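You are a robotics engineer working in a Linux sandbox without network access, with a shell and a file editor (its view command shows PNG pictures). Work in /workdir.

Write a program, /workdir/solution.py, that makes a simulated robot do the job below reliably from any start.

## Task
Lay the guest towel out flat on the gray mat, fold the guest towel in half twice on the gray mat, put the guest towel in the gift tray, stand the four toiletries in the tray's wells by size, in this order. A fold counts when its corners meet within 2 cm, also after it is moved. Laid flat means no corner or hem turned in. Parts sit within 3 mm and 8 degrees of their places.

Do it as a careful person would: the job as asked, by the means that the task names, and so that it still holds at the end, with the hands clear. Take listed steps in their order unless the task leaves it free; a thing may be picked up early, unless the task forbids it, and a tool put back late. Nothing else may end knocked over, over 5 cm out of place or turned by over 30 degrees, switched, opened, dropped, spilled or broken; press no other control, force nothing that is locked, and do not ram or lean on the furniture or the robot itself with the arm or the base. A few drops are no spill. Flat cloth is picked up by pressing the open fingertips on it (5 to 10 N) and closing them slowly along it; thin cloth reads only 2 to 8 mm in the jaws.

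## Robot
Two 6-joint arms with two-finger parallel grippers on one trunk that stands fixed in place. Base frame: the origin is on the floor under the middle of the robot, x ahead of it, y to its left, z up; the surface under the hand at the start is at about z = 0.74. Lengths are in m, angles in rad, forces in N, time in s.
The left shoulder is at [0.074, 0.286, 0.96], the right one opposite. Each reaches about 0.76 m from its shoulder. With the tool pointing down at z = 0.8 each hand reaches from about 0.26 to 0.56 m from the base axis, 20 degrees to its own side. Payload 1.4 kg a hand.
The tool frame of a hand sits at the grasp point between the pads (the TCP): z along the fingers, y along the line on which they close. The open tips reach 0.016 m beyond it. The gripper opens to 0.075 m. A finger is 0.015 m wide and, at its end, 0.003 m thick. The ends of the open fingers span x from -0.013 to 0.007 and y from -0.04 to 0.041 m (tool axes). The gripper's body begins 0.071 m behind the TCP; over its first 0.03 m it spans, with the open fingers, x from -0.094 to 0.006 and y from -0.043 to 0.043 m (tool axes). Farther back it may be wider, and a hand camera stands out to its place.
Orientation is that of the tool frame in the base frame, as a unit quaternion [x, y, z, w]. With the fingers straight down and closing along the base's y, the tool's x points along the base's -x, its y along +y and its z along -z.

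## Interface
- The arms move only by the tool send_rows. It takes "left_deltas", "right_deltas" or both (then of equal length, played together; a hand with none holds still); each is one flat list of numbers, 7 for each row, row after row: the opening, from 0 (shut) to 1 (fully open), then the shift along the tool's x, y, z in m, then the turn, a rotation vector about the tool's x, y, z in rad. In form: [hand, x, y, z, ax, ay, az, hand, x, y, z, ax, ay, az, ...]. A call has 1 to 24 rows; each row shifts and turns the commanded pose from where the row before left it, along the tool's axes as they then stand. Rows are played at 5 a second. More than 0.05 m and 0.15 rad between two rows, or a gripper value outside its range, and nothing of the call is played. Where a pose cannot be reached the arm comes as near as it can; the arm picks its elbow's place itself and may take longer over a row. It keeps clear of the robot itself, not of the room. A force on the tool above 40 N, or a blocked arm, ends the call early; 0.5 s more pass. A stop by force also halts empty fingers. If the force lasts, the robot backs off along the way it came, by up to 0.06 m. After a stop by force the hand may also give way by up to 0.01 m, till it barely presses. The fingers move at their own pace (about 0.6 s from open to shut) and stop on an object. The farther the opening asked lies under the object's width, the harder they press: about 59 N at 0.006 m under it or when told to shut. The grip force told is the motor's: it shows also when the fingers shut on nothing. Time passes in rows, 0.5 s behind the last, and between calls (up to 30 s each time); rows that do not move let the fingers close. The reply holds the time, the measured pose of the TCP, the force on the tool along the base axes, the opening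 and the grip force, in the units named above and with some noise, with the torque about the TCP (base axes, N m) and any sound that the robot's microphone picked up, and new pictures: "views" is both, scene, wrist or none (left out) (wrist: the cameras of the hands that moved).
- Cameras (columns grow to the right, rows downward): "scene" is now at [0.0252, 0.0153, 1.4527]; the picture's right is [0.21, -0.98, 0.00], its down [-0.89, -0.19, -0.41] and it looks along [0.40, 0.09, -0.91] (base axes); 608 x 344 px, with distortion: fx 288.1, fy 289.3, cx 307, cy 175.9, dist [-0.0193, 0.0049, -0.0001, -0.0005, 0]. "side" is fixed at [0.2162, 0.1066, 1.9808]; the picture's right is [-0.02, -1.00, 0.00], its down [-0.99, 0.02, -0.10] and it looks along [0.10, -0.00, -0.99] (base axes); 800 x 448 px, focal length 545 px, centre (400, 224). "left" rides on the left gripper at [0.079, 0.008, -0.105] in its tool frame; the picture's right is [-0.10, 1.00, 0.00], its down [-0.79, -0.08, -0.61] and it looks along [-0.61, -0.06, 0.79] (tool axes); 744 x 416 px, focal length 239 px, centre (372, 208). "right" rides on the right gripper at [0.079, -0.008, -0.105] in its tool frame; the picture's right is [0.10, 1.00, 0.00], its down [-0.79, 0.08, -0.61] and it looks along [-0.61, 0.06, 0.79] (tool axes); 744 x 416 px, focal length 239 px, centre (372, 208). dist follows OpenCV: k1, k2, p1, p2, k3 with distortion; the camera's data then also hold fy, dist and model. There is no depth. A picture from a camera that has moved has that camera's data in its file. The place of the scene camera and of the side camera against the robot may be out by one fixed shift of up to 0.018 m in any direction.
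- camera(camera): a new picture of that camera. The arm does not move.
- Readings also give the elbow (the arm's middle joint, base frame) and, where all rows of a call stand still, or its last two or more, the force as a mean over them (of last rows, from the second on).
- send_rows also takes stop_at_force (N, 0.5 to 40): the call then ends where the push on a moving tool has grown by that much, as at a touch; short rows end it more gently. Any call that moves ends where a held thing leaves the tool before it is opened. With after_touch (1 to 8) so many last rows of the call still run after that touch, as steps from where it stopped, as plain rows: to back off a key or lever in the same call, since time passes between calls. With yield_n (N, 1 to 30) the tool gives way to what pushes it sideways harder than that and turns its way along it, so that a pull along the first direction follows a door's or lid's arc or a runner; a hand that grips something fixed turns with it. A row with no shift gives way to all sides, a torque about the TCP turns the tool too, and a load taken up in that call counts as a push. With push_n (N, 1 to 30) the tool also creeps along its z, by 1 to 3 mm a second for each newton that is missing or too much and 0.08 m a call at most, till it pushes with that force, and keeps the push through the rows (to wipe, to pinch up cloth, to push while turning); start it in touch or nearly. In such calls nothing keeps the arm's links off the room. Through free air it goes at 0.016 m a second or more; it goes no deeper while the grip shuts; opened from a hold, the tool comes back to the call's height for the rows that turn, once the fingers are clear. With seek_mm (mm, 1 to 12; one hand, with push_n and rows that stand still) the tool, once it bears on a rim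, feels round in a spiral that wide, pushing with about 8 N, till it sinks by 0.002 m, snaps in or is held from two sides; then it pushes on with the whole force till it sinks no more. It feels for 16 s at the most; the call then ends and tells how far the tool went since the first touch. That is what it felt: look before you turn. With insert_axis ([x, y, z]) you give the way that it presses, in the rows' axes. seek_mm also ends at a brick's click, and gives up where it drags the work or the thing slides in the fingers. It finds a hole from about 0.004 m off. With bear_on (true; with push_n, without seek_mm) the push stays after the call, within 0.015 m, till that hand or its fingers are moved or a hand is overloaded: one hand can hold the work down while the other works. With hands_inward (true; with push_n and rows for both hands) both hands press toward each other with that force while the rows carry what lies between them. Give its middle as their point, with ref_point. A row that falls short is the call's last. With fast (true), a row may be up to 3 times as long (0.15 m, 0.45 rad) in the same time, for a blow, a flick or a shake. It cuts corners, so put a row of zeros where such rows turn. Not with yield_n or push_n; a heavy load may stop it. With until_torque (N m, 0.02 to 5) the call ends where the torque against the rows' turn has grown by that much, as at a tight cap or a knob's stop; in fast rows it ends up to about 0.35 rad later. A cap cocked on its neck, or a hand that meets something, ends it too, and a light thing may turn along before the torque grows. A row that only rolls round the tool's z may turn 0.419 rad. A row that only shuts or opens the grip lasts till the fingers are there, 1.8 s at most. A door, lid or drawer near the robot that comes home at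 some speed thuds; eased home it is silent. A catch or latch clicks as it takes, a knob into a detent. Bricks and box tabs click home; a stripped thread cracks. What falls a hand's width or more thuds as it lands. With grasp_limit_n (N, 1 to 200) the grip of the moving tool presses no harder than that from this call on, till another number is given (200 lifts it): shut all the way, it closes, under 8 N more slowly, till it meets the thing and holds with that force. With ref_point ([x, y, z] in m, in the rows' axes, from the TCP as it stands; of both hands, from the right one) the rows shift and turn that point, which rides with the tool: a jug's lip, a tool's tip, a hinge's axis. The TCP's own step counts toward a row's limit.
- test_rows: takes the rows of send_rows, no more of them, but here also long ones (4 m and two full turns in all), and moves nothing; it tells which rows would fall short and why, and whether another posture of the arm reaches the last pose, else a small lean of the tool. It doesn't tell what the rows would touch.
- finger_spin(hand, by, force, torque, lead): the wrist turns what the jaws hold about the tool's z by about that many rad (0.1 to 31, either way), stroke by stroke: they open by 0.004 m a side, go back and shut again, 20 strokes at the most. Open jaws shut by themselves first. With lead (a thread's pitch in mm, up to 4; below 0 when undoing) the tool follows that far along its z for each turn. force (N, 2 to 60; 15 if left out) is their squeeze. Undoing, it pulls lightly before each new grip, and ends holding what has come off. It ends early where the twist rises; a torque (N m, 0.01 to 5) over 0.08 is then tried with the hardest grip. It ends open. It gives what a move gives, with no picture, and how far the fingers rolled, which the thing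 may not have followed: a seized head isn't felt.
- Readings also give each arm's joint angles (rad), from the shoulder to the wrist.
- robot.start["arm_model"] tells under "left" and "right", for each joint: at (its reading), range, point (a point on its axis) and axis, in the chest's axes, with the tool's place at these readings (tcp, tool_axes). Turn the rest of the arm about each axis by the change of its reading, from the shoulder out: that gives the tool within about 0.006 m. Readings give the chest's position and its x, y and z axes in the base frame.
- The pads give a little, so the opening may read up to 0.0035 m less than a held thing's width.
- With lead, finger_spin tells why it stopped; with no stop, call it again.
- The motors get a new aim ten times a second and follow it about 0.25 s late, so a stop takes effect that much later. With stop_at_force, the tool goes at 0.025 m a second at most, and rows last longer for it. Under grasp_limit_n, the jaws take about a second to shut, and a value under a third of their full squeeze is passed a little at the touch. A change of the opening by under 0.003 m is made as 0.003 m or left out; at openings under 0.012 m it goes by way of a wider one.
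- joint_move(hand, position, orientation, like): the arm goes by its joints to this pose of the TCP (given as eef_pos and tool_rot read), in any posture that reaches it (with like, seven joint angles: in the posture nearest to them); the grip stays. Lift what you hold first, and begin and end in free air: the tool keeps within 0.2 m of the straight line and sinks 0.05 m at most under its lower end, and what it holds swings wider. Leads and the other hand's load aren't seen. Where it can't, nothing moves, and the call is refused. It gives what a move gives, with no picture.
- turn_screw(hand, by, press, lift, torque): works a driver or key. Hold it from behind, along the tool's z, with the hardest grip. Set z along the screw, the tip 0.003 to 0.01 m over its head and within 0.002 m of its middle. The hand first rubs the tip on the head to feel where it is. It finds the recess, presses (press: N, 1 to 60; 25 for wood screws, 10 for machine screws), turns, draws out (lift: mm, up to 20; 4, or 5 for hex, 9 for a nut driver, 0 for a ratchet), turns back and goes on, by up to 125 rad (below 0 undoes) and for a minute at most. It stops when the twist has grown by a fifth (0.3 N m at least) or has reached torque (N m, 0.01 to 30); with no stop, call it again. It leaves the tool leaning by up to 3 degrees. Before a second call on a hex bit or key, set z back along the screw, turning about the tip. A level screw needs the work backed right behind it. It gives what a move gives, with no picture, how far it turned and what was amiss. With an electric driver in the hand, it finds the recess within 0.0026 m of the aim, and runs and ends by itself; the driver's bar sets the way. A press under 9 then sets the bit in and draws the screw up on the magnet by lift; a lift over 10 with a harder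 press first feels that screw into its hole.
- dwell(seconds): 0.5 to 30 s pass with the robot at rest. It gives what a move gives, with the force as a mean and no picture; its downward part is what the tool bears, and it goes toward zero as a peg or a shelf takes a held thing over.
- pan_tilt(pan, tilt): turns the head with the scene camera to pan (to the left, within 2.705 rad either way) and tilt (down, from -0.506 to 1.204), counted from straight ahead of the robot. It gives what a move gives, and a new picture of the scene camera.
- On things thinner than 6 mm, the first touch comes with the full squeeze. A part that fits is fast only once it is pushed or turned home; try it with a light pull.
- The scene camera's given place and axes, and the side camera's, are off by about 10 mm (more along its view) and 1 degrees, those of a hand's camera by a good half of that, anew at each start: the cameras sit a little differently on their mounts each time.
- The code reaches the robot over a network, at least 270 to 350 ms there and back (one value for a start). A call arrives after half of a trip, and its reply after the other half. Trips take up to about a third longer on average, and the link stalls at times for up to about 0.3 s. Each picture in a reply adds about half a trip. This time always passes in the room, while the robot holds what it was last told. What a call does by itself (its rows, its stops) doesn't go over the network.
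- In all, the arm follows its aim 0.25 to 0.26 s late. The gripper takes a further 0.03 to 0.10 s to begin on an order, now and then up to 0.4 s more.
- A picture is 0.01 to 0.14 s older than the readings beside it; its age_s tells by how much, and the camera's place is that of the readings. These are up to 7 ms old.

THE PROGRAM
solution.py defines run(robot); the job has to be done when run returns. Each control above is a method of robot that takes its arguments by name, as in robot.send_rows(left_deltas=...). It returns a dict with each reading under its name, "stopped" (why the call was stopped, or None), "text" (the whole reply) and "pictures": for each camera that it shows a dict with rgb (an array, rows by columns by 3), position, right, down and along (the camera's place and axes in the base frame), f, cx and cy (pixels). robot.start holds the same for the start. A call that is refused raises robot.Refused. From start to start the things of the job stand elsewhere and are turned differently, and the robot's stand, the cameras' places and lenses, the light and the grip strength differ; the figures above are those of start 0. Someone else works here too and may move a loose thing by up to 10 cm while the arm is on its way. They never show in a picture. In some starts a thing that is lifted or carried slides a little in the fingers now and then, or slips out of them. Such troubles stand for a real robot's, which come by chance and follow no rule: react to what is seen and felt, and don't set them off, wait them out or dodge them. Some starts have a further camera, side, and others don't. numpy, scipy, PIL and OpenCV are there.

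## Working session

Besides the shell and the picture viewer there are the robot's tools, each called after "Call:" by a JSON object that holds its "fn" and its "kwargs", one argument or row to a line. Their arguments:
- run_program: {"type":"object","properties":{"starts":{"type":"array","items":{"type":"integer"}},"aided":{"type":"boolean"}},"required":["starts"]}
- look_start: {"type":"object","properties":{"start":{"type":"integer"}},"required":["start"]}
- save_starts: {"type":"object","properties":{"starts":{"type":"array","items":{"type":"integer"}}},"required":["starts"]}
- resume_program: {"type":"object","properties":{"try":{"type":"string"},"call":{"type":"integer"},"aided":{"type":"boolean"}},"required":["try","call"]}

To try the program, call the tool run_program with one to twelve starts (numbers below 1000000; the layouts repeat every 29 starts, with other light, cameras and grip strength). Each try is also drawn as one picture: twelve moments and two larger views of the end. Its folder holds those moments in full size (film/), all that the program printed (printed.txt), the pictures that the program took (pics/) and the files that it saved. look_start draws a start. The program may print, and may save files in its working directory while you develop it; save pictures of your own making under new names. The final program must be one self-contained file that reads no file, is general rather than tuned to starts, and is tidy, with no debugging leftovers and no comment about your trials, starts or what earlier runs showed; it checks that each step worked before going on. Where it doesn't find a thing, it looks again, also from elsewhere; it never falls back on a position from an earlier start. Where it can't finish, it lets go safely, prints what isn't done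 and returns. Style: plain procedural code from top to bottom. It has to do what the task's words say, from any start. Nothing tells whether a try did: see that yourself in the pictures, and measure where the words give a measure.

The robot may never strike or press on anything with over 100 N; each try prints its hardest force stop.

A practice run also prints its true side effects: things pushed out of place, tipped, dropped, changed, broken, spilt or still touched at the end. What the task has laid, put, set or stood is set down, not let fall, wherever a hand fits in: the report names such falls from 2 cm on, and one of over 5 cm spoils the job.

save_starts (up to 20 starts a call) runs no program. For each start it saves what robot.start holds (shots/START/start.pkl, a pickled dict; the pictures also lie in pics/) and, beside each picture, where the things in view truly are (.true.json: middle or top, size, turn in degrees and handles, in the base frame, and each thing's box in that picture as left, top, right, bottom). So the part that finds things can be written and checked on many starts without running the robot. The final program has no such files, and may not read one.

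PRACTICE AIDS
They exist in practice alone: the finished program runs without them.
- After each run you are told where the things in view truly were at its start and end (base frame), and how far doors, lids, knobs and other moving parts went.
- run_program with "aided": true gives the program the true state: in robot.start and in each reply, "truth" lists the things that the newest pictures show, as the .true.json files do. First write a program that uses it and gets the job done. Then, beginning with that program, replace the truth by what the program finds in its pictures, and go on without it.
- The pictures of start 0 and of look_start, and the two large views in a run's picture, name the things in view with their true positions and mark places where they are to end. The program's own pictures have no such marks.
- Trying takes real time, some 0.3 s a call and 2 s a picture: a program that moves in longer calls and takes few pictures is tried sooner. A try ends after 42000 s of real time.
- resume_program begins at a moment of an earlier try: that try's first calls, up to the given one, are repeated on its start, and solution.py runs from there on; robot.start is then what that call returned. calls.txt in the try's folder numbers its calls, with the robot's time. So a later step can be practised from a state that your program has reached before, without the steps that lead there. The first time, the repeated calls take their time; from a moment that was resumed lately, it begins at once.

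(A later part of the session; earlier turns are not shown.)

```bash
cd /workdir; sed -n 330,660p src/h_cloth.py
```

```text
    A pull above zero favours corners near a place, one below zero those far from it."""
    options = []
    for tip in tips(rim, shown):
        looks = 0.8 * abs(tip["angle"] - 1.57) + pull * length(tip["at"] - place) - 2 * (pull > 0) + 3 * tip["at"][0] + chance * DICE.random()
        for side in (1, -1):
            grip = corner_clamp(tip, False, side)
            options.append((looks + 0.3 * fit_turn("left", grip) + 0.3 * (side > 0), grip))
    cost, grip = min(options, key=lambda option: option[0], default=(np.inf, None))
    return grip if cost < 1.5 + chance else None


def anchor_for(middle):
    """Where a swung corner is best put down: well away from the heap, on its near right, and handy for the right hand."""
    place = state["place"]
    spots = from_frame(plan_grid(0.015, (0.0, -LONG / 2 - 0.06), (0.11, 0.0)).reshape(-1, 2), place)
    far, room = length(spots - middle), room_around(spots)
    cost = 6 * np.abs(spots[:, 0] - middle[0] + 0.09) + 30 * np.maximum(0.295 - far, 0) + 1.5 * np.maximum(far - 0.32, 0)
    cost += 15 * np.maximum(0.045 - room, 0) + 10 * (room < 0.025) + 6 * np.maximum(length(spots - arm_base("right")) - 0.54, 0)
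    best = np.argsort(cost)[:8]
    cost = cost[best] + [0.6 * fit_turn("right", clamp(spot + [0.0, INSET], ray(place[2]), -1)) for spot in spots[best]]
    return np.append(spots[best[cost.argmin()]], place[2] + 0.2)


def swing(grip, middle, low):
    """Open the heap by the held corner, which ends within the right hand's reach; returns where, or None.

    Low, the corner peels the heap open over its far side; otherwise the towel is hung up and trailed out."""
    top = from_frame([0.13, LONG / 2 + 0.07], state["place"])
    anchor = anchor_for(middle if low else top)
    end = landing(from_frame([INSET, 0.0], anchor), left_of(ray(anchor[2])), -grip["side"] if low else 1, play=0.9)
    fit_turn("left", end)
    log("anchor", anchor, anchor[:2] - middle, end["turn"])
    start, first, last = aimed_tip("left")[:2], aimed_angles("left")[0], unwound("left", end["spot"], end["turn"])[0]
    if low:
        out, over = middle[0] + 0.09, min(anchor[1], middle[1] - 0.28)
        stops = [((start + [out, start[1] - 0.03]) / 2, 0.075), ([out, start[1] - 0.04], 0.1), ([out - 0.01, (start[1] + over) / 2 - 0.03], 0.1),
                 ([out - 0.04, over], 0.1), (from_frame([0.05, -0.005], anchor), 0.08)]
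        yaws = np.linspace(first, last, 6)
    else:
        stops = [(start + (top - start) * run, z) for run, z in ((0.2, 0.14), (0.5, 0.26), (0.8, 0.37))] + [(top, 0.46)] * 6
        stops += [(top + (end["spot"] - top) * run, z) for run, z in ((0.06, 0.405), (0.26, 0.305), (0.55, 0.18), (0.85, 0.07))]
        yaws = [first, (first + bearing("left", start)) / 2] + [bearing("left", xy) for xy, _ in stops[1:-1]] + [last]
    track = [(at(xy, CLOTH_TOP + z), (yaw, 0.0, 3.2 * max(z - 0.11, 0))) for (xy, z), yaw in zip([(start, 0.035)] + stops, yaws)]
    if not carry({"left": track + [hover(end, 0.01, 0.025, 0.2)]}, 0.03):
        return None
    move({"left": [clamp_step(end, 0.0, UP * 0.012, 3)]})
    set_down({"left": end})
    return anchor[:2]


def hem_pairs(rim, shown, corner):
    """Pairs of the rim's tips, in the rim's order, each with a doubt that they end a long hem.

    Where a corner is known to lie, its hems may still be gathered into pleats."""
    found, pairs = tips(rim, shown), []

    def run(a, b):
        return (b["index"] - a["index"]) % len(rim) * 0.002

    def short_hem(a, b):
        square = max(a["angle"], b["angle"]) < 1.95
        return square and 0.2 < length(b["at"] - a["at"]) < SHORT + 0.01 and 0.225 < run(a, b) < SHORT + 0.028 and bow(rim, a["at"], b["at"]) < 0.03
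    for a in found:
        for b in found:
            chord = b["at"] - a["at"]
            known = corner is not None and min(length(tip["at"] - corner) for tip in (a, b)) < 0.07
            if 0.13 < length(chord) < LONG + 0.07 and run(a, b) < 0.5 and (known or not short_hem(a, b)):
                beside = any(short_hem(c, a) or short_hem(b, c) for c in found)
                doubt = 4 * sum(max(tip["angle"] - 1.85, 0) for tip in (a, b)) - 0.7 * beside + (-0.5 if known else 0.9 * (corner is not None))
                doubt += (3 if known else 6 if beside else 20) * max(0.3 - run(a, b), 0)
                doubt += 12 * max(run(a, b) - 0.41, 0) + 15 * max(length(chord) - LONG, 0)
                doubt += 4 * (1 - max(a["on"] @ unit(chord), -b["back"] @ unit(chord)))
                doubt += sum(4 * max(2.1 - c["angle"], 0) for c in found if 0 < run(a, c) < run(a, b))
                bulge = ((a["at"] - np.roll(rim, -a["index"], 0)[:int(run(a, b) / 0.002)]) @ left_of(unit(chord))).max()
                pairs.append((doubt + 25 * max(bulge - 0.05, 0), a, b))
    return pairs


def diagonals(rim, shown, corner):
    """Like hem_pairs, for the ends of a towel that has been trailed out by a corner. Spread by these, it shows its other corners."""
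    ends = sorted(tips(rim, shown), key=lambda tip: length(tip["at"] - corner))
    if len(ends) < 2 or length(ends[0]["at"] - corner) > 0.07 or length(ends[0]["at"] - ends[-1]["at"]) < 0.345:
        return []
    return [(-0.4 * ramp(length(a["at"] - b["at"]), 0.36, 0.41), a, b) for a, b in ((ends[0], ends[-1]), (ends[-1], ends[0]))]


def upper_hem(rim, shown):
    """Like hem_pairs, for a towel that lies folded on a diagonal: the long hem of its upper layer, which crosses the lower one."""
    ends = sorted(tips(rim, shown), key=lambda tip: tip["at"][1])
    if len(ends) < 3 or length(ends[-1]["at"] - ends[0]["at"]) < 0.385 or area(rim) > 0.68 * LONG * SHORT:
        return []
    right, left, options = ends[0], ends[-1], [(0.017, [])]
    for tip in ends[1:-1]:
        if (right["at"] - tip["at"]) @ left_of(unit(left["at"] - right["at"])) > 0.1:
            for beside, end, pair in ((left, right, (-1.0, right, tip)), (right, left, (-1.0, tip, left))):
                if 0.19 < length(tip["at"] - beside["at"]) < 0.3 < length(tip["at"] - end["at"]) < 0.41:
                    options.append((line_strength(state["view"], rim, tip["at"], end["at"]) + 0.005 * (end is left), [pair]))
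    log("upper", [(round(float(s), 3), true_pair(p[0][1]["at"], p[0][2]["at"])) for s, p in options[1:]])
    return max(options, key=lambda option: option[0])[1]


def awaited_hem(rim, shown, ends):
    """Like hem_pairs, for a hem whose ends have been pushed to about these places."""
    near = [[tip for tip in tips(rim, shown) if length(tip["at"] - end) < 0.055] for end in ends]
    return [(-1.0, *(min(found, key=lambda tip: tip["angle"]) for found in near))] if near and all(near) else []


def lean_apart(grips):
    """Lean hands that work close together away from each other."""
    for hand, other in (HANDS, HANDS[::-1]):
        across = grips[other]["spot"] - grips[hand]["spot"]
        grips[hand]["tilt"] = np.sign(across @ ray(grips[hand]["yaw"])) * np.clip((0.25 - length(across)) / 0.16, 0, 0.4)


def hem_grips(rim, a, b, near, inset, tucked):
    """Grips for both hands on the hem between two tips.

    What a straight hem lacks in length may be tucked in at one hand's end; that hand grips past the tuck, so that it falls open."""
    straight, tuck, grips = bow(rim, a["at"], b["at"]) < 0.025, LONG - length(a["at"] - b["at"]), {}
    for hand, tip in (("right", b if near else a), ("left", a if near else b)):
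        past = straight and hand == tucked and 0.03 < tuck < 0.085
        wide = straight and tuck < (0.03 if tucked else 0.04) and (tip["angle"] < 1.62 or hand == "right")
        grips[hand] = corner_clamp(tip, tip is a, -1 if near else 1, min(tuck + 0.022, 0.085) if past else inset if wide else INSET)
        grips[hand]["tuck"] = tuck * past
    if any(grip["tuck"] for grip in grips.values()):
        lean_apart(grips)
    return grips


def could_grip(hand, grip, shift):
    spot = grip["spot"] + shift
    return 0.19 < length(spot - arm_base(hand)) < 0.66 and fit_turn(hand, {**grip, "spot": spot}) < 5


def shift_for(rim, grips):
    """A push that brings both grips within the hands' reach and room, or None: where, how far, and where the corners then lie.

    It is made on the towel's leading side, so that the rest follows."""
    spots, depth = depths(rim)
    for shift in np.array([[0, 5], [0, -5], [-5, 0], [4, 0], [-4, 6], [-4, -6], [4, 6], [0, 10], [0, -10], [-9, 0], [-7, 9], [-7, -9]]) / 100:
        if room_around(rim + shift).min() > min(room_around(rim).min(), 0.03) - 0.002 and (rim + shift)[:, 0].min() > 0.2:
            if stays_up(rim, shift) and all(could_grip(h, grip, 0.8 * shift) for h, grip in grips.items()):
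                lead, aside = in_frame(spots, np.append(rim.mean(0), heading(shift))).T
                fit = lead - 0.5 * np.abs(aside) + 4 * np.minimum(depth, 0.035) + 2 * np.minimum(room_around(spots + shift), 0.06)
                fit -= 2 * np.maximum(0.27 - spots[:, 0] - min(shift[0], 0), 0)
                return spots[fit.argmax()], shift, {h: grip["corner"] + 0.8 * shift for h, grip in grips.items()}
    return None


def pull_for(rim, grips):
    """Like shift_for, for a far corner beyond the right hand's reach: it alone is pushed, and the cloth before it buckles."""
    grip, other = grips["right"], grips["left"]
    hem = unit(grip["corner"] - other["corner"])
    shifts = plan_grid(0.025, (-0.15, -0.1), (-0.04, 0.01)).reshape(-1, 2)
    places = grip["corner"] + shifts
    free = (room_around(places) > 0.045) & (places[:, 0] > rim[:, 0].min() + 0.09) & stays_up(rim, shifts)
    for shift in shifts[free][np.argsort(length(shifts[free] * [1, 1.3]))]:
        drawn = hem * max(shift @ hem, 0)
        if could_grip("right", grip, 0.85 * shift) and could_grip("left", other, drawn):
            return grip["corner"] - 0.05 * hem - 0.028 * left_of(hem), shift, {"right": grip["corner"] + shift, "left": other["corner"] + drawn}
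    return None


def long_hem(rim, pairs, far_doubt, inset, tucked, may_push):
    """Grips for both hands on the least doubtful pair of tips, or None, and the push that the towel needs for them, or None.

    A far doubt below zero doubts near hems. The right hand reaches a far corner more easily by its other hem."""
    pairs = [(doubt + max(far_doubt * np.sign(b["at"][1] - a["at"][1]), 0), a, b) for doubt, a, b in pairs]
    best = np.inf, None, None
    for doubt, a, b in sorted((pair for pair in pairs if pair[0] < max(1.5, far_doubt - 0.5)), key=lambda pair: pair[0])[:4]:
        run = unit(b["at"] - a["at"])[1]
        for near, other_hem in [(run < 0, False)] + [(run >= 0, False)] * int(abs(run) < 0.45) + [(False, True)] * int(run > 0.45):
            price = doubt + 0.45 * other_hem
            if price >= best[0]:
                continue
            grips = hem_grips(rim, a, b, near, inset, None if other_hem else tucked)
            if other_hem:
                grips["right"] = {**corner_clamp(a, False, 1), "tuck": 0.0}
            cost = sum(fit_turn(h, grip) for h, grip in grips.items())
            log("pair", true_pair(a["at"], b["at"]), other_hem, round(doubt, 2), round(cost, 2), length(a["at"] - b["at"]), [g["inset"] for g in grips.values()], a["angle"], b["angle"])
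            if cost < 11.2:
                best = price, grips, None
            elif may_push and price + 0.4 < best[0]:
                push = shift_for(rim, grips) or not near and pull_for(rim, grips)
                best = (price + 0.4, grips, push) if push else best
    return best[1:]


def take_anew(hand, grips):
    """Find a corner that has shifted in the hand's own picture, and grip it there."""
    grip = grips[hand]
    if not travel({hand: (at(grip["spot"], 0.82), grip["turn"] * [1, 0, 0] + [0, 0, grip["turn"][1]])}, JAW, "wrist"):
        return False
    rim, shown = outline(seen(hand), grip["corner"], 0.11, 0.002)
    near = [] if rim is None else [tip for tip in tips(rim, shown) if length(tip["at"] - grip["corner"]) < 0.06]
    log("anew", hand, len(near))
    if near:
        grip.update(corner_clamp(min(near, key=lambda tip: tip["angle"]), grip["onward"], grip["side"], grip["inset"]), tilt=grip["tilt"])
    return bool(near) and take({hand: grip}, rim)


def take_both(grips, rim):
    """Grip a hem with both hands; where its ends lie close, the left one first draws its end out of the right one's way."""
    def taken(hands):
        return take({h: grips[h] for h in hands}, rim) or all(holding(h) or take_anew(h, grips) for h in hands)
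    apart = grips["left"]["spot"] - grips["right"]["spot"]
    if length(apart) > 0.25 or any(grip["tuck"] for grip in grips.values()):
        return taken(HANDS)
    if not taken(["left"]):
        return False
    tip, angles = aimed_tip("left"), aimed_angles("left") * [1, 0, 1]
    aside = np.maximum(tip[:2] + unit(unit(apart) + [0, 1]) * (0.27 - length(apart)), [min(tip[0], state["place"][0]), -1])
    return carry({"left": [(tip + UP * 0.025, angles), (at(aside, 0.79), angles)]}, 0.03) and taken(["right"])


def spread(held):
    """With a long hem in both hands: hang the towel, draw the hem taut, and lay the towel down toward the robot."""
    place, hang, lifts = state["place"], SHORT - DEPTH, {}
    sideways = {h: SIDE[h] * (LONG / 2 - grip["inset"] - grip["tuck"] - 0.001) for h, grip in held.items()}
    for hand, grip in held.items():
        start, first = aimed_tip(hand), aimed_angles(hand) * [1, 0, 1]
        top, wish = from_frame([0.1, sideways[hand] - SIDE[hand] * 0.018], place), np.array([place[2] + np.pi / 2, 0, first[2]])
        lifts[hand] = [(at(start[:2] + (top - start[:2]) * run - grip["inward"] * back, max(MAT_TOP + z, start[2])), first + (wish - first) * run)
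                       for run, back, z in ((0.0, 0.01, 0.025), (0.4, 0.035, 0.07), (0.8, 0.02, 0.18), (1, 0.0, 0.29), (1, 0.0, 0.29))]
    if not carry(lifts, 0.035, DEV_SCENE):
        return False
    sideways = {h: sideways[h] - SIDE[h] * 0.018 for h in HANDS}
    for stage in range(7):
        if stage:
            sideways = {h: sideways[h] + (SIDE[h] * 0.009 if stage < 3 else 0.018 * (h == "left")) for h in HANDS}
            move({h: [air_step(h, at(from_frame([0.1, sideways[h]], place), lift[-1][0][2]), lift[-1][1], rows=2), step()]
                  for h, lift in lifts.items()})
        lacking = sideways["left"] - sideways["right"] - length(fingertip("left") - fingertip("right"))
        log("stretch", stage, lacking)
        if lacking > (0.014 if stage < 2 else 0.008) or not all(holding(h) for h in HANDS):
            sideways = {h: sideways[h] - SIDE[h] * max(lacking / 2 - 0.003, 0) for h in HANDS}
            break
    tw("hung1")
    grips = {h: landing(from_frame([0.0, sideways[h]], place), ray(place[2]), -1) for h in HANDS}
    lean_apart(grips)
    for drag in (0.05, 0.035, 0.02, 0.005):
        costs = [steady_tilt(h, grip, lambda grip: laying(grip, hang, drag)) for h, grip in grips.items()]
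        if max(costs) < 10:
            break
    log("spread", lacking, drag, costs, [g["turn"] for g in grips.values()])
    tracks = {h: laying(grip, hang, drag) for h, grip in grips.items()}
    if not carry({h: track[:1] * 4 + track[1:] for h, track in tracks.items()}, 0.028):
        return False
    poise(grips)
    set_down(grips)
    return True


def lay_flat(lies):
    """Open the towel out until it lies flat at the work place; returns its rim, or None.

    It lies "heaped" as at the start, "askew" after a fold that hasn't worked, "unhandy" for the first fold, or "anyhow"."""
    best, spreads, stalled, swings, pushes, misses, corner, awaited = 0.0, 0, 0, 0, 0, 0, None, []
    for attempt in range(45):
        rim, shown = towel_outline()
        tw("look")
        uneven, opened, middle = unevenness(rim, shown, np.array([SHORT, LONG])), area(rim) / (LONG * SHORT), rim.mean(0)
        astray = np.abs(in_frame(middle, state["place"]) - [SHORT / 2, 0]).max()
        log("uneven", uneven, opened, lies, spreads, stalled, round(astray, 3))
        on_mat = box_distance(in_frame(rim, state["mat"]), MAT).max() < 0.002
        if uneven.max() < 1 and astray < 0.04 and on_mat and (attempt or lies != "unhandy"):
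            return rim
        if spent() > 1:
            break
        if misses > 2 or (room_around(rim) < -0.005).mean() > 0.35:
            state["fetches"] += 1
            if state["fetches"] > 12:
                raise LookupError("the towel can't be picked up")
            fetch(rim)
            let_go()
            lies, misses, corner = "anyhow", 0, None
            continue
        if lies == "heaped" and not attempt:
            anchor = anchor_for(middle)[:2]
            crowded = max(0.3 - length(anchor - middle), 0) + max(0.055 - room_around(anchor), 0)
            if crowded > 0.02:
                slide(middle, ray(state["place"][2] + np.pi / 2) * min(crowded + 0.01, 0.09))
                continue
        if opened > best + 0.03:
            best, stalled = opened, 0
        if spreads:
            far_doubt = -0.8 if stalled % 2 or opened < 0.66 and not stalled else 0.5
        else:
            far_doubt = 3.0 if lies == "heaped" and swings == 1 else 0.3
        pairs = hem_pairs(rim, shown, corner)
        if corner is not None and (lies != "heaped" or swings > 1):
            pairs = [(doubt + 20 * max(0.3 - length(a["at"] - b["at"]), 0), a, b) for doubt, a, b in pairs] + diagonals(rim, shown, corner)
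        sure = awaited_hem(rim, shown, awaited) or (upper_hem(rim, shown) if spreads and stalled < 3 else [])
        promising = sure or opened > (0.31 if swings or lies == "anyhow" else 0.68) and stalled < 1 + 3 * ramp(best, 0.5, 0.9)
        tucked = (None, "right", "right", "left", "right", "left")[min(spreads, 4 + spreads % 2)]
        grips, push = long_hem(rim, sure or pairs, far_doubt, 0.045 + 0.02 * (stalled > 1), tucked, pushes < 2) if promising else (None, None)
        if push:
            spot, shift, ends = push
            log("push", spot, shift)
            slide(spot, shift)
            awaited = [ends[h] for h in (HANDS if grips["left"]["onward"] else HANDS[::-1])]
            pushes, corner = pushes + 1, None if corner is None else corner + shift
            continue
        if grips:
            done = take_both(grips, rim) and spread(grips)
            best = 0.0 if done and corner is not None else best
            spreads, stalled, corner = spreads + done, stalled + 1, None if done or stalled else corner
            if not done and holding("left") and not holding("right") and aimed_tip("left")[2] > 0.82:
                log("LOST")
                open_hands(["right"])
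                park(["right"])
                corner = swing(grips["left"], middle, False)
                best, spreads, swings = 0.0, 0, swings + 1
        else:
            if lies == "askew" and not swings:
                grip = free_corner(rim, shown, state["corners"], 14, 0.7 * misses)
            elif sure:
                grip = free_corner(rim, shown, max((tip["at"] for tip in sure[0][1:]), key=lambda place: place[0]), 14, 0.7 * misses)
            else:
                grip = free_corner(rim, shown, middle if corner is None else corner, -8, 0.7 * (attempt > 1))
            corner = swing(grip, middle, lies == "heaped" and not swings) if grip and take({"left": grip}, rim) else None
            done = corner is not None
            best, spreads, swings = 0.0, 0, swings + done
        pushes, awaited, misses = 0, [], 0 if done else misses + 1
        if not done: log("MISS")
        let_go()
    return None
```

```bash
cd /workdir; grep -n "def shows" -A12 src/k_wells.py; grep -n "def take_stock" -A32 src/k_wells.py; grep -n "def in_well" -A28 src/k_wells.py; grep -n "def spent" -B2 -A8 src/a_base.py; grep -n "state.update\|state = " -A3 src/a_base.py src/b_move.py src/d_survey.py | head -30
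```

```text
41:def shows(view, name, foot, axes):
42-    """Whether a picture has a toiletry's colour where it would be at this pose."""
43-    body, cap = thing_pixels(view, name, foot, axes)
44-    return own_colour(view, name)[grown(body | cap, 2)].sum() > 0.25 * (cap if name == "pot" else body).sum() > 1
45-
46-
47-def take_stock(stood):
48-    """Note anew where the tray and the toiletries are; returns those of the stood ones that are still in their wells.
49-
50-    A stood one is sought elsewhere only when no picture shows it there."""
51-    known, tray = {}, None
52-    for view in other_views():
53-        if tray is None:
47:def take_stock(stood):
48-    """Note anew where the tray and the toiletries are; returns those of the stood ones that are still in their wells.
49-
50-    A stood one is sought elsewhere only when no picture shows it there."""
51-    known, tray = {}, None
52-    for view in other_views():
53-        if tray is None:
54-            tray = tray_near(without_load(view))
55-            if tray is not None and (length(tray - state["tray"]) > 0.03 or length(tray[:2] - state["tray"][:2]) > 0.008):
56-                note_tray(tray)
57-        for name in [name for name in ("pot", "tube", "balm", "vial") if name not in known]:
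58-            pose = (well(name), np.eye(3)) if name in stood else state["things"].get(name)
59-            if pose is None or not shows(view, name, *pose):
60-                pose = None if name in stood else find_thing(without_things(view, known), name, state["mat"][:2], 0.7)
61-            if pose is not None:
62-                known[name] = pose
63-                note_thing(name, *pose)
64-        if tray is not None and len(known) == len(TOILETRIES):
65-            break
66-    state["things"] = known
67-    log("stock", tray, [(name, off_truth(name, *pose)) for name, pose in known.items()])
68-    return stood if stood <= set(known) else take_stock(stood & set(known))
69-
70-
71-def tray_near(view):
72-    """The tray's pose in a picture: near where it was last seen, else anywhere; None if it doesn't show."""
73-    pose, counts = fit_tray(view, state["tray"], (6, 4, 3, 2))
74-    return pose if counts[1] > max(0.5 * counts[0], 40) else find_tray(view)
75-
76-
77-def grasp_pose(name, foot, axes, spin, lean):
78-    """The fingertips' middle and the hand's axes for a grasp across a toiletry's upper part."""
79-    R = axes @ grip_axes(np.stack(np.broadcast_arrays(spin, 0.0, lean), -1))
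289:def in_well(hand, name):
290-    """Whether the hand's newest picture shows a toiletry upright and down in its well."""
291-    bottom = well_in_view(hand, name)
292-    if bottom is None:
293-        return False
294-    foot, _, agrees = fit_thing(seen(hand), name, bottom + UP * 0.003, np.eye(3), np.array([0.003, 0.003, 0.006, 0.01, 0.01]))
295-    log("in well", name, foot - bottom, agrees, truth_in_well(name))
296-    if agrees < 0.45 or length(foot[:2] - bottom[:2]) > 0.006 or foot[2] - bottom[2] > 0.008:
297-        return False
298-    note_thing(name, well(name), np.eye(3))
299-    return True
300-
301-
302-def stand_in_well(name):
303-    """One go at taking a toiletry to its well, or at standing it up if it lies; returns whether it is in its well."""
304-    plan = approach(name)
305-    if plan is None:
306-        return False
307-    hand, goal, grasp = plan
308-    if length(state["things"][name][0][:2] - well(name)[:2]) < 0.02 and in_well(hand, name):
309-        return True
310-    spot = goal if state["things"][name][1][2, 2] < 0.5 else None
311-    held = pick(hand, name, *grasp)
312-    held = held and in_hand(hand, name, held)
313-    down = held and set_upright(hand, name, held, spot)
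314-    if not down and grip_width(hand) > TOILETRIES[name][0]:
315-        held = held and in_hand(hand, name, held)
316-        if held:
317-            spot = min(free_spots(name), key=lambda spot: best_spin(hand, name, spot, np.eye(3), held_lean(held), 0.012)[1])
src/a_base.py:17:state = {}
src/a_base.py-18-
src/a_base.py-19-
src/a_base.py-20-def unit(v):
--
src/b_move.py:24:    state.update(robot=robot, reply=robot.start, head=np.zeros(6), cast={}, solids={}, things={}, berth=0.0, fetches=0, began=time.monotonic())
src/b_move.py-25-    state["error"] = {h: np.zeros(13) for h in HANDS}
src/b_move.py-26-    state["mount"] = {h: np.zeros(3) for h in HANDS}
src/b_move.py-27-    state["sent"] = {h: reading(h) for h in HANDS}
--
src/d_survey.py:110:    state.update(mat=x[:3], head=error_of("scene", x), error={h: error_of(h, x) for h in HANDS})
src/d_survey.py-111-    state["aim"] = {h: true_pose(h, *state["sent"][h]) for h in HANDS}
src/d_survey.py-112-    state["tray"] = None if tray is None else x[35:38]
src/d_survey.py-113-    for name in slots:
```

```bash
cd /workdir; cat tmp/mc2.py; echo ------; cat tmp/g2.py; echo -----; cat tools/geo.py
```

```text
import numpy as np
Z=np.load('tmp/mc.npz'); D=Z['D']; rng=np.random.default_rng(0); N=100000
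D=D[D[:,2]<2.5]; C=np.cov(D.T)*1.15+np.eye(6)*.01
def t(*s): return rng.standard_t(6,size=s)/1.22
def span(P,V=None):
    d=np.linalg.norm(P[:,:,None]-P[:,None],axis=-1)
    if V is not None: d=d*(V[:,:,None]&V[:,None])
    return d.max((1,2))
def vis(P):
    V=np.ones(P.shape[:2],bool)
    for i in range(P.shape[1]):
        for j in range(i+1,P.shape[1]): V[:,i]&=~((P[:,j]>P[:,i]-.3).all(-1))
    return V
def sim(mR,mL,mT,nudge,rule,thr=(1.85,1.9,1.85),pred=9,show=''):
    R=mR+t(N,2)*[.44,.65]; L=mL+t(N,2)*[.42,.6]; T=mT+t(N,2)*[.33,.69]
    P=np.stack([0*R,R+[.13,.09]+t(N,2)*[.12,.18],T+L+[2.16,-.05]+t(N,2)*[.4,.46],T],1)
    c=rng.multivariate_normal(D.mean(0),C,N).reshape(N,2,3).transpose(0,2,1)+[nudge,0]
    Q=P.copy(); Q[:,1:]+=c
    n=lambda X,s=.15:X+rng.normal(size=X.shape)*s
    SR=np.stack([0*R,R],1); SL=np.stack([0*L,L],1)
    a1=(span(n(SR),vis(SR))<thr[0])&(span(n(SL),vis(SL))<thr[0])
    Pm=n(P); V=vis(P); a2=span(Pm,V)<thr[1]
    m=np.vstack([[0,0],D.mean(0).reshape(2,3).T+[nudge,0]])
    if rule=='top':   # top corner against the visible ones
        E=Pm.copy(); E[:,3]+=m[3]-m[2]/2; a2&=span(E,V)<pred
    if rule=='abs':
        E=Pm.copy(); e=rng.normal(size=(N,1,2))*.3; E[:,:2]=n(P[:,:2])+e; hid=~vis(SR)[:,0]; E[hid,0]=E[hid,1]
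        E[:,2]=np.where(V[:,2,None],Pm[:,2],Pm[:,3]+n(L)+[2.16,-.05]); a2&=span(E+m)<pred
    a3=span(n(Q),vis(Q))<thr[2]
    A=a1&a2&a3; s=span(Q); 
    cost=(330+a1*80+(a1&a2)*130).mean()/A.mean()
    print(f'{show:22s} {rule:4s} thr{thr} pred {pred} acc {a1.mean():.2f} {(a1&a2).mean():.2f} {A.mean():.2f} fail {(s[A]>2).mean():.3f} mat {(span(P)[A]>2).mean():.3f} either {((s[A]>2)|(span(P)[A]>2)).mean():.3f} mean span {s[A].mean():.2f} time {cost:.0f}')
A=np.array
if __name__=='__main__':
  now=A([-.58,-.1]),A([-1.17,-.2]),A([-1.13,-.1])
  sim(*now,.25,'none',show='now'); sim(*now,.05,'none',show='no nudge')
  for R,L,T in (((-.7,-.2),(-1.17,.2),(-1.13,-.4)),((-.7,-.2),(-1.17,.35),(-1.13,-.5)),((-.7,-.2),(-1.17,.35),(-1.13,-.7)),((-.7,-.2),(-1.3,.35),(-1.2,-.5)),((-.7,-.2),(-1.3,.35),(-1.,-.5))):
    sim(A(R),A(L),A(T),.05,'none',show=str((*R,*L,*T)).replace(' ',''))
  new=A([-.7,-.2]),A([-1.17,.3]),A([-1.13,-.5])
  for th in (1.7,1.55): sim(*new,.05,'none',(1.85,1.9,th))
  for rule in('top','abs'):
    for p in (1.8,1.6,1.4): sim(*new,.05,rule,pred=p); sim(*new,.05,rule,(1.85,1.8,1.65),pred=p)
------
import re,glob,numpy as np
np.set_printoptions(precision=1,suppress=True,linewidth=200)
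out=[]
for d in sorted(glob.glob('runs/036_start*')):
    S=None
    L=[l for l in open(d+'/log.txt') if not l.startswith('  #')]
    for l in L:
        m=re.match(r'\[(\d+)\] packet \[(.*?)\]',l)
        if m: hd=float(m[2].split()[2])
        if '] FLAT' in l: S=None; order=None
        m=re.match(r'\[(\d+)\] (fold1|fold2|peek) TOWEL (\[\[.*?\]\])',l)
        if m:
            c=np.array(eval(m[3]))*100
            if m[2]=='fold1':
                y=np.argsort(c[:,1]); R=y[:2][np.argsort(c[y[:2],2])]; Lf=y[2:][np.argsort(c[y[2:],2])]; order=[R[0],R[1],Lf[1],Lf[0]]; S=dict(c1=c[order],st=[])
            elif m[2]=='fold2' and S and 'c2' not in S: S['c2']=c[order]; S['hd']=hd
        m=re.match(r'\[\d+\] stack \((\[\[.*?\]\]), (\S+)\)',l)
        if m and S: S['st'].append(np.array(eval(m[1]))*100)
        if '] FOLD' in l and S and 'c2' in S and 'done' not in S and len(S['st'])==3:
            S['done']=1; a=np.array([np.cos(S['hd']),np.sin(S['hd'])]); M=np.array([a,[-a[1],a[0]]]).T
            f=lambda p,o:((p[...,:2]-o[:2])@M)
            c1,c2=S['c1'],S['c2']
            print(d[-4:],'drag',f(c2[0],c1[0]),'| R true',f(c1[1],c1[0]),'seen',*f(S['st'][0],c1[0]),'| true',*f(c2[1:],c2[0]),'seen',*f(S['st'][2],c2[0]))
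            out.append([*f(c2[0],c1[0]),*f(S['st'][0][0],c1[1]),*f(S['st'][2][0],c2[3]),*(f(S['st'][2][0],c2[3])-f(S['st'][0][0],c1[1]))])
out=np.array(out); np.set_printoptions(precision=2); print(np.median(out,0),1.48*np.median(abs(out-np.median(out,0)),0),out.std(0))
-----
# geo.py RUNS : packets (scene rim + true corners in layer order + peek) -> tmp/geo.pkl
import sys,re,glob,pickle,numpy as np
sys.path.insert(0,'/workdir/tools')
from env import *
g={}; load_src('a_base','b_move','c_see','d_survey','e_tray','f_hand','g_towel',g=g)
out=[]
for r in sys.argv[1:]:
  for d in sorted(glob.glob(f'/workdir/runs/{r}_*')):
    run=d.split('/')[-1]
    try: tr=trace(run)
    except Exception: continue
    by={e['n']:e for e in tr}
    class R: start=full_reply(run,tr[0])
    g['state'].clear(); g['begin'](R)
    scene=wrist=None; order=None; pose=None; cyc=0; rec=None
    for l in open(d+'/log.txt'):
        if l.startswith('  #'):
            n=int(l.split()[0][1:])
            if 'scene.png' in l and 'camera' in l: scene=n
            if 'left.png' in l or 'right.png' in l: wrist=n
            continue
        if '] FLAT' in l: order=None; cyc+=1
        m=re.match(r'\[\d+\] packet \[(.*?)\] \[(.*?)\]',l)
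        if m: pose=np.array(m[1].split(),float),np.array(m[2].split(),float)
        m=re.match(r'\[\d+\] (FOLD|TRAY) (\S+)',l)
        if m and rec is not None: rec['meas']=float(m[2])
        m=re.match(r'\[(\d+)\] ([\w ]+?) TOWEL (\[\[.*?\]\])',l)
        if not m: continue
        c=np.array(eval(m[3]))
        if m[2]=='fold1' and order is None:
            y=np.argsort(c[:,1]); Rr=y[:2][np.argsort(c[y[:2],2])]; L=y[2:][np.argsort(c[y[2:],2])]; order=[Rr[0],Rr[1],L[1],L[0]]
        if m[2] in('fold1','look'): rec=None
        def view(n,name):
            e=by[n]; st=by.get(n+1,e)['st']; g['state'].update({a:b for a,b in st.items() if b is not None})
            rep=full_reply(run,e); name=name or [h for h in('left','right') if h in rep['pictures']][0]
            return g['seen'](name,rep),f"{d}/pics/{rep['pictures'][name]['file']}"
        if m[2] in('fold2','after stroke','after slide','after tray','after nudge') and order is not None and pose is not None:
            v,f=view(scene,'scene'); fl=.7565 if m[2] in('after tray','after nudge') else .7413
            rim,_=g['outline'](v,pose[0][:2],0.25,0.001,fl+0.012)
            rec=dict(run=run,cyc=cyc,t=int(m[1]),tag=m[2].replace('after ',''),c=c[order],pose=pose,rim=rim,eye=v['p'],file=f,floor=fl); out.append(rec)
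        if m[2]=='peek' and rec is not None:
            v,f=view(wrist,None); rec['peek']={k:x for k,x in v.items() if k not in('rgb','light','red','yellow','hidden','maps')}; rec['pfile']=f; rec['cast']=dict(g['state']['cast'])
pickle.dump(out,open('/workdir/tmp/geo.pkl','wb'))
import collections; print(collections.Counter((p['run'][:3],p['tag'],'peek' in p) for p in out))
```

```bash
cd /workdir; cat tools/strip.py | head -40; grep -n "def spent" -A6 src/*.py | head -20; cat tools/rd.py tools/sub.py; grep -v '^  #' runs/036_start*/log.txt | grep -E "stack|FOLD|TRAY|STRIP|STATE" | head -24 | cut -c1-260
```

```text
import ast,re,sys
parts='a_base b_move c_see d_survey e_tray f_hand g_towel h_cloth i_fold j_things k_wells l_main'.split()
s=''.join(open(f'/workdir/src/{p}.py').read() for p in parts)
def rep(a,b,n=1):
    global s
    assert s.count(a)==n,(a,s.count(a)); s=s.replace(a,b)
rep('        if not done: log("MISS")\n','')
rep('        if pushed: tw("after slide")\n','')
rep('            if dev_late(): return to_do\n','')
rep("    state['score']=best[0]\n",'')
rep('; state["expect"] = goal','')
rep('    state["expect"] = end["pose"]\n','',2)
rep('        log("STATE", lies)\n','        print(f"At {state[\'reply\'][\'time_s\']:.0f} s the towel is: {lies}")\n')
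s=re.sub(r', (views=)?DEV_(VIEWS|SCENE|BOTH)','',s)
L=s.split('\n'); drop=set()
for n in ast.walk(ast.parse(s)):
    if isinstance(n,ast.Expr) and isinstance(n.value,ast.Call) and isinstance(n.value.func,ast.Name) and n.value.func.id in('log','tw','dev_strip','dev_stack'):
        assert L[n.lineno-1].strip().startswith(n.value.func.id+'(') and n.end_col_offset==len(L[n.end_lineno-1]),L[n.lineno-1]
        drop|=set(range(n.lineno-1,n.end_lineno))
s='\n'.join(l for k,l in enumerate(L) if k not in drop)
if len(sys.argv)>1: rep('/ 6000, (time.monotonic() - state["began"]) / 36000',f'/ {sys.argv[1]}, (time.monotonic() - state["began"]) / {sys.argv[2]}')
s=re.sub(r'\n+(# -{20})',r'\n\n\n\1',s)
t=ast.parse(s)
open('/workdir/solution.py','w').write(s)
for f in ast.walk(t):
    if isinstance(f,ast.FunctionDef):
        st={n.id for n in ast.walk(f) if isinstance(n,ast.Name) and isinstance(n.ctx,ast.Store)}|{a.arg for a in f.args.args}
        ld={n.id for n in ast.walk(f) if isinstance(n,ast.Name) and isinstance(n.ctx,ast.Load)}
        if st-ld-{'_'}: print('unused in',f.name,st-ld-{'_'})
keys=set(re.findall(r'state\["(\w+)"\]',s))
for k in keys:
    if s.count(f'"{k}"')+s.count(f'{k}=')<2: print('lone key',k)
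print(len(s.split('\n')),'lines; longest',max(map(len,s.split('\n'))))
src/b_move.py:32:def spent():
src/b_move.py-33-    """The share of its time that the job has used."""
src/b_move.py-34-    return max(state["reply"]["time_s"] / 6000, (time.monotonic() - state["began"]) / 36000)
src/b_move.py-35-
src/b_move.py-36-
src/b_move.py-37-def step(p=None, R=None, jaw=None, rows=1):
src/b_move.py-38-    """One leg of a path; what is left out stays as it was."""
--
src/x17.py:9:def spent(): return 1.01*(now()>V['end'])
src/x17.py-10-def dev_stop(lies): return False
src/x17.py-11-def dev_strip(): tw('fold1')
src/x17.py-12-def dev_stack(found,corner,axes,cost): tw('peek'); log('stack',None if found is None else (np.round(corner+found[0]@axes,4).tolist(),round(float(found[1]),2)),axes.tolist(),round(cost,2))
src/x17.py-13-def dev_feel(stack,pose,half):
src/x17.py-14-    if stack is None: return
src/x17.py-15-    axes=ray(pose[2]+np.array([0,np.pi/2])); outer=stack[0].max(0)
--
src/x19.py:9:def spent(): return 1.01*(now()>V['end'])
src/x19.py-10-def dev_stop(lies): return False
src/x19.py-11-def dev_strip(): tw('fold1')
src/x19.py-12-def dev_stack(found,corner,axes,cost): tw('peek'); log('stack',None if found is None else (np.round(corner+found[0]@axes,4).tolist(),round(float(found[1]),2)),axes.tolist(),round(cost,2))
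import re
def repdef(path,name,new):
    s=open(path).read(); m=re.search(r'^def '+name+r'\(.*?(?=^\n\n(?:def |# -)|\Z)',s,re.S|re.M); assert m,name
    open(path,'w').write(s[:m.start()]+new.strip('\n')+'\n'*bool(new.strip())+s[m.end():] if new.strip() else s[:m.start()]+s[m.end():].lstrip('\n'))
def sub(f,a,b):
    s=open(f).read(); assert s.count(a)==1,(f,a,s.count(a)); open(f,'w').write(s.replace(a,b))
runs/036_start4524/log.txt:[278] STATE halved
runs/036_start4524/log.txt:[302] stack ([[0.3812, 0.1871], [0.379, 0.1911], [0.3775, 0.1896], [0.379, 0.1911]], 0.99) [[0.9999487439587793, -0.01012469531688296], [-0.01012469531688296, -0.9999487439587793]] 0.72
runs/036_start4524/log.txt:[302] STRIP 0.1259 0.0046
runs/036_start4524/log.txt:[305] stack ([[0.3894, 0.5523], [0.3879, 0.5483], [0.373, 0.5657], [0.3723, 0.5664], [0.373, 0.5657]], 0.88) [[0.9999487439587793, -0.01012469531688296], [0.01012469531688296, 0.9999487439587793]] 1.43
runs/036_start4524/log.txt:[305] STRIP 0.1292 0.0239
runs/036_start4524/log.txt:[305] STATE askew
runs/036_start4524/log.txt:[463] STATE halved
runs/036_start4524/log.txt:[485] stack ([[0.4263, 0.1898], [0.4237, 0.1927], [0.4237, 0.1927]], 0.96) [[0.9934996247436643, 0.1138353883210238], [0.1138353883210238, -0.9934996247436643]] 0.86
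runs/036_start4524/log.txt:[485] STRIP 0.1243 0.0039
runs/036_start4524/log.txt:[490] stack ([[0.3832, 0.5594], [0.375, 0.565], [0.3759, 0.5643]], 0.94) [[0.9934996247436643, 0.1138353883210238], [-0.1138353883210238, 0.9934996247436643]] 1.39
runs/036_start4524/log.txt:[490] STRIP 0.1271 0.0099
runs/036_start4524/log.txt:[529] STATE folded
runs/036_start4524/log.txt:[536] stack ([[0.4213, 0.2081], [0.4268, 0.2034], [0.4262, 0.2026]], 1.0) [[0.11684106836529212, -0.9931506254054604], [0.9931506254054604, 0.11684106836529207]] 0.85
runs/036_start4524/log.txt:[536] FOLD 0.0074 (array([[-0.0088, -0.007 ],
runs/036_start4524/log.txt:[536] STATE ready
runs/036_start4524/log.txt:[582] STATE in the tray
runs/036_start4524/log.txt:[605] stack ([[0.324, -0.1227], [0.3203, -0.1213], [0.3203, -0.1213]], 0.99) [[-0.9958931484295391, 0.09053638446006139], [-0.09053638446006144, -0.995893148429539]] 1.03
runs/036_start4524/log.txt:[605] TRAY 0.0039 (array([[-0.0035, -0.0077],
runs/036_start4524/log.txt:[605] STATE done
runs/036_start4554/log.txt:[218] STATE halved
runs/036_start4554/log.txt:[240] stack ([[0.4434, 0.2126], [0.4413, 0.2163], [0.4395, 0.2137], [0.4413, 0.2163]], 1.0) [[0.9837034393880961, 0.17979861883793855], [0.17979861883793855, -0.9837034393880961]] 0.9
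runs/036_start4554/log.txt:[240] STRIP 0.1287 0.0043
runs/036_start4554/log.txt:[245] stack ([[0.3791, 0.5646], [0.3749, 0.5834], [0.3741, 0.5841], [0.3749, 0.5834]], 0.82) [[0.9837034393880961, 0.17979861883793855], [-0.17979861883793855, 0.9837034393880961]] 1.37
runs/036_start4554/log.txt:[245] STRIP 0.124 0.0201
```

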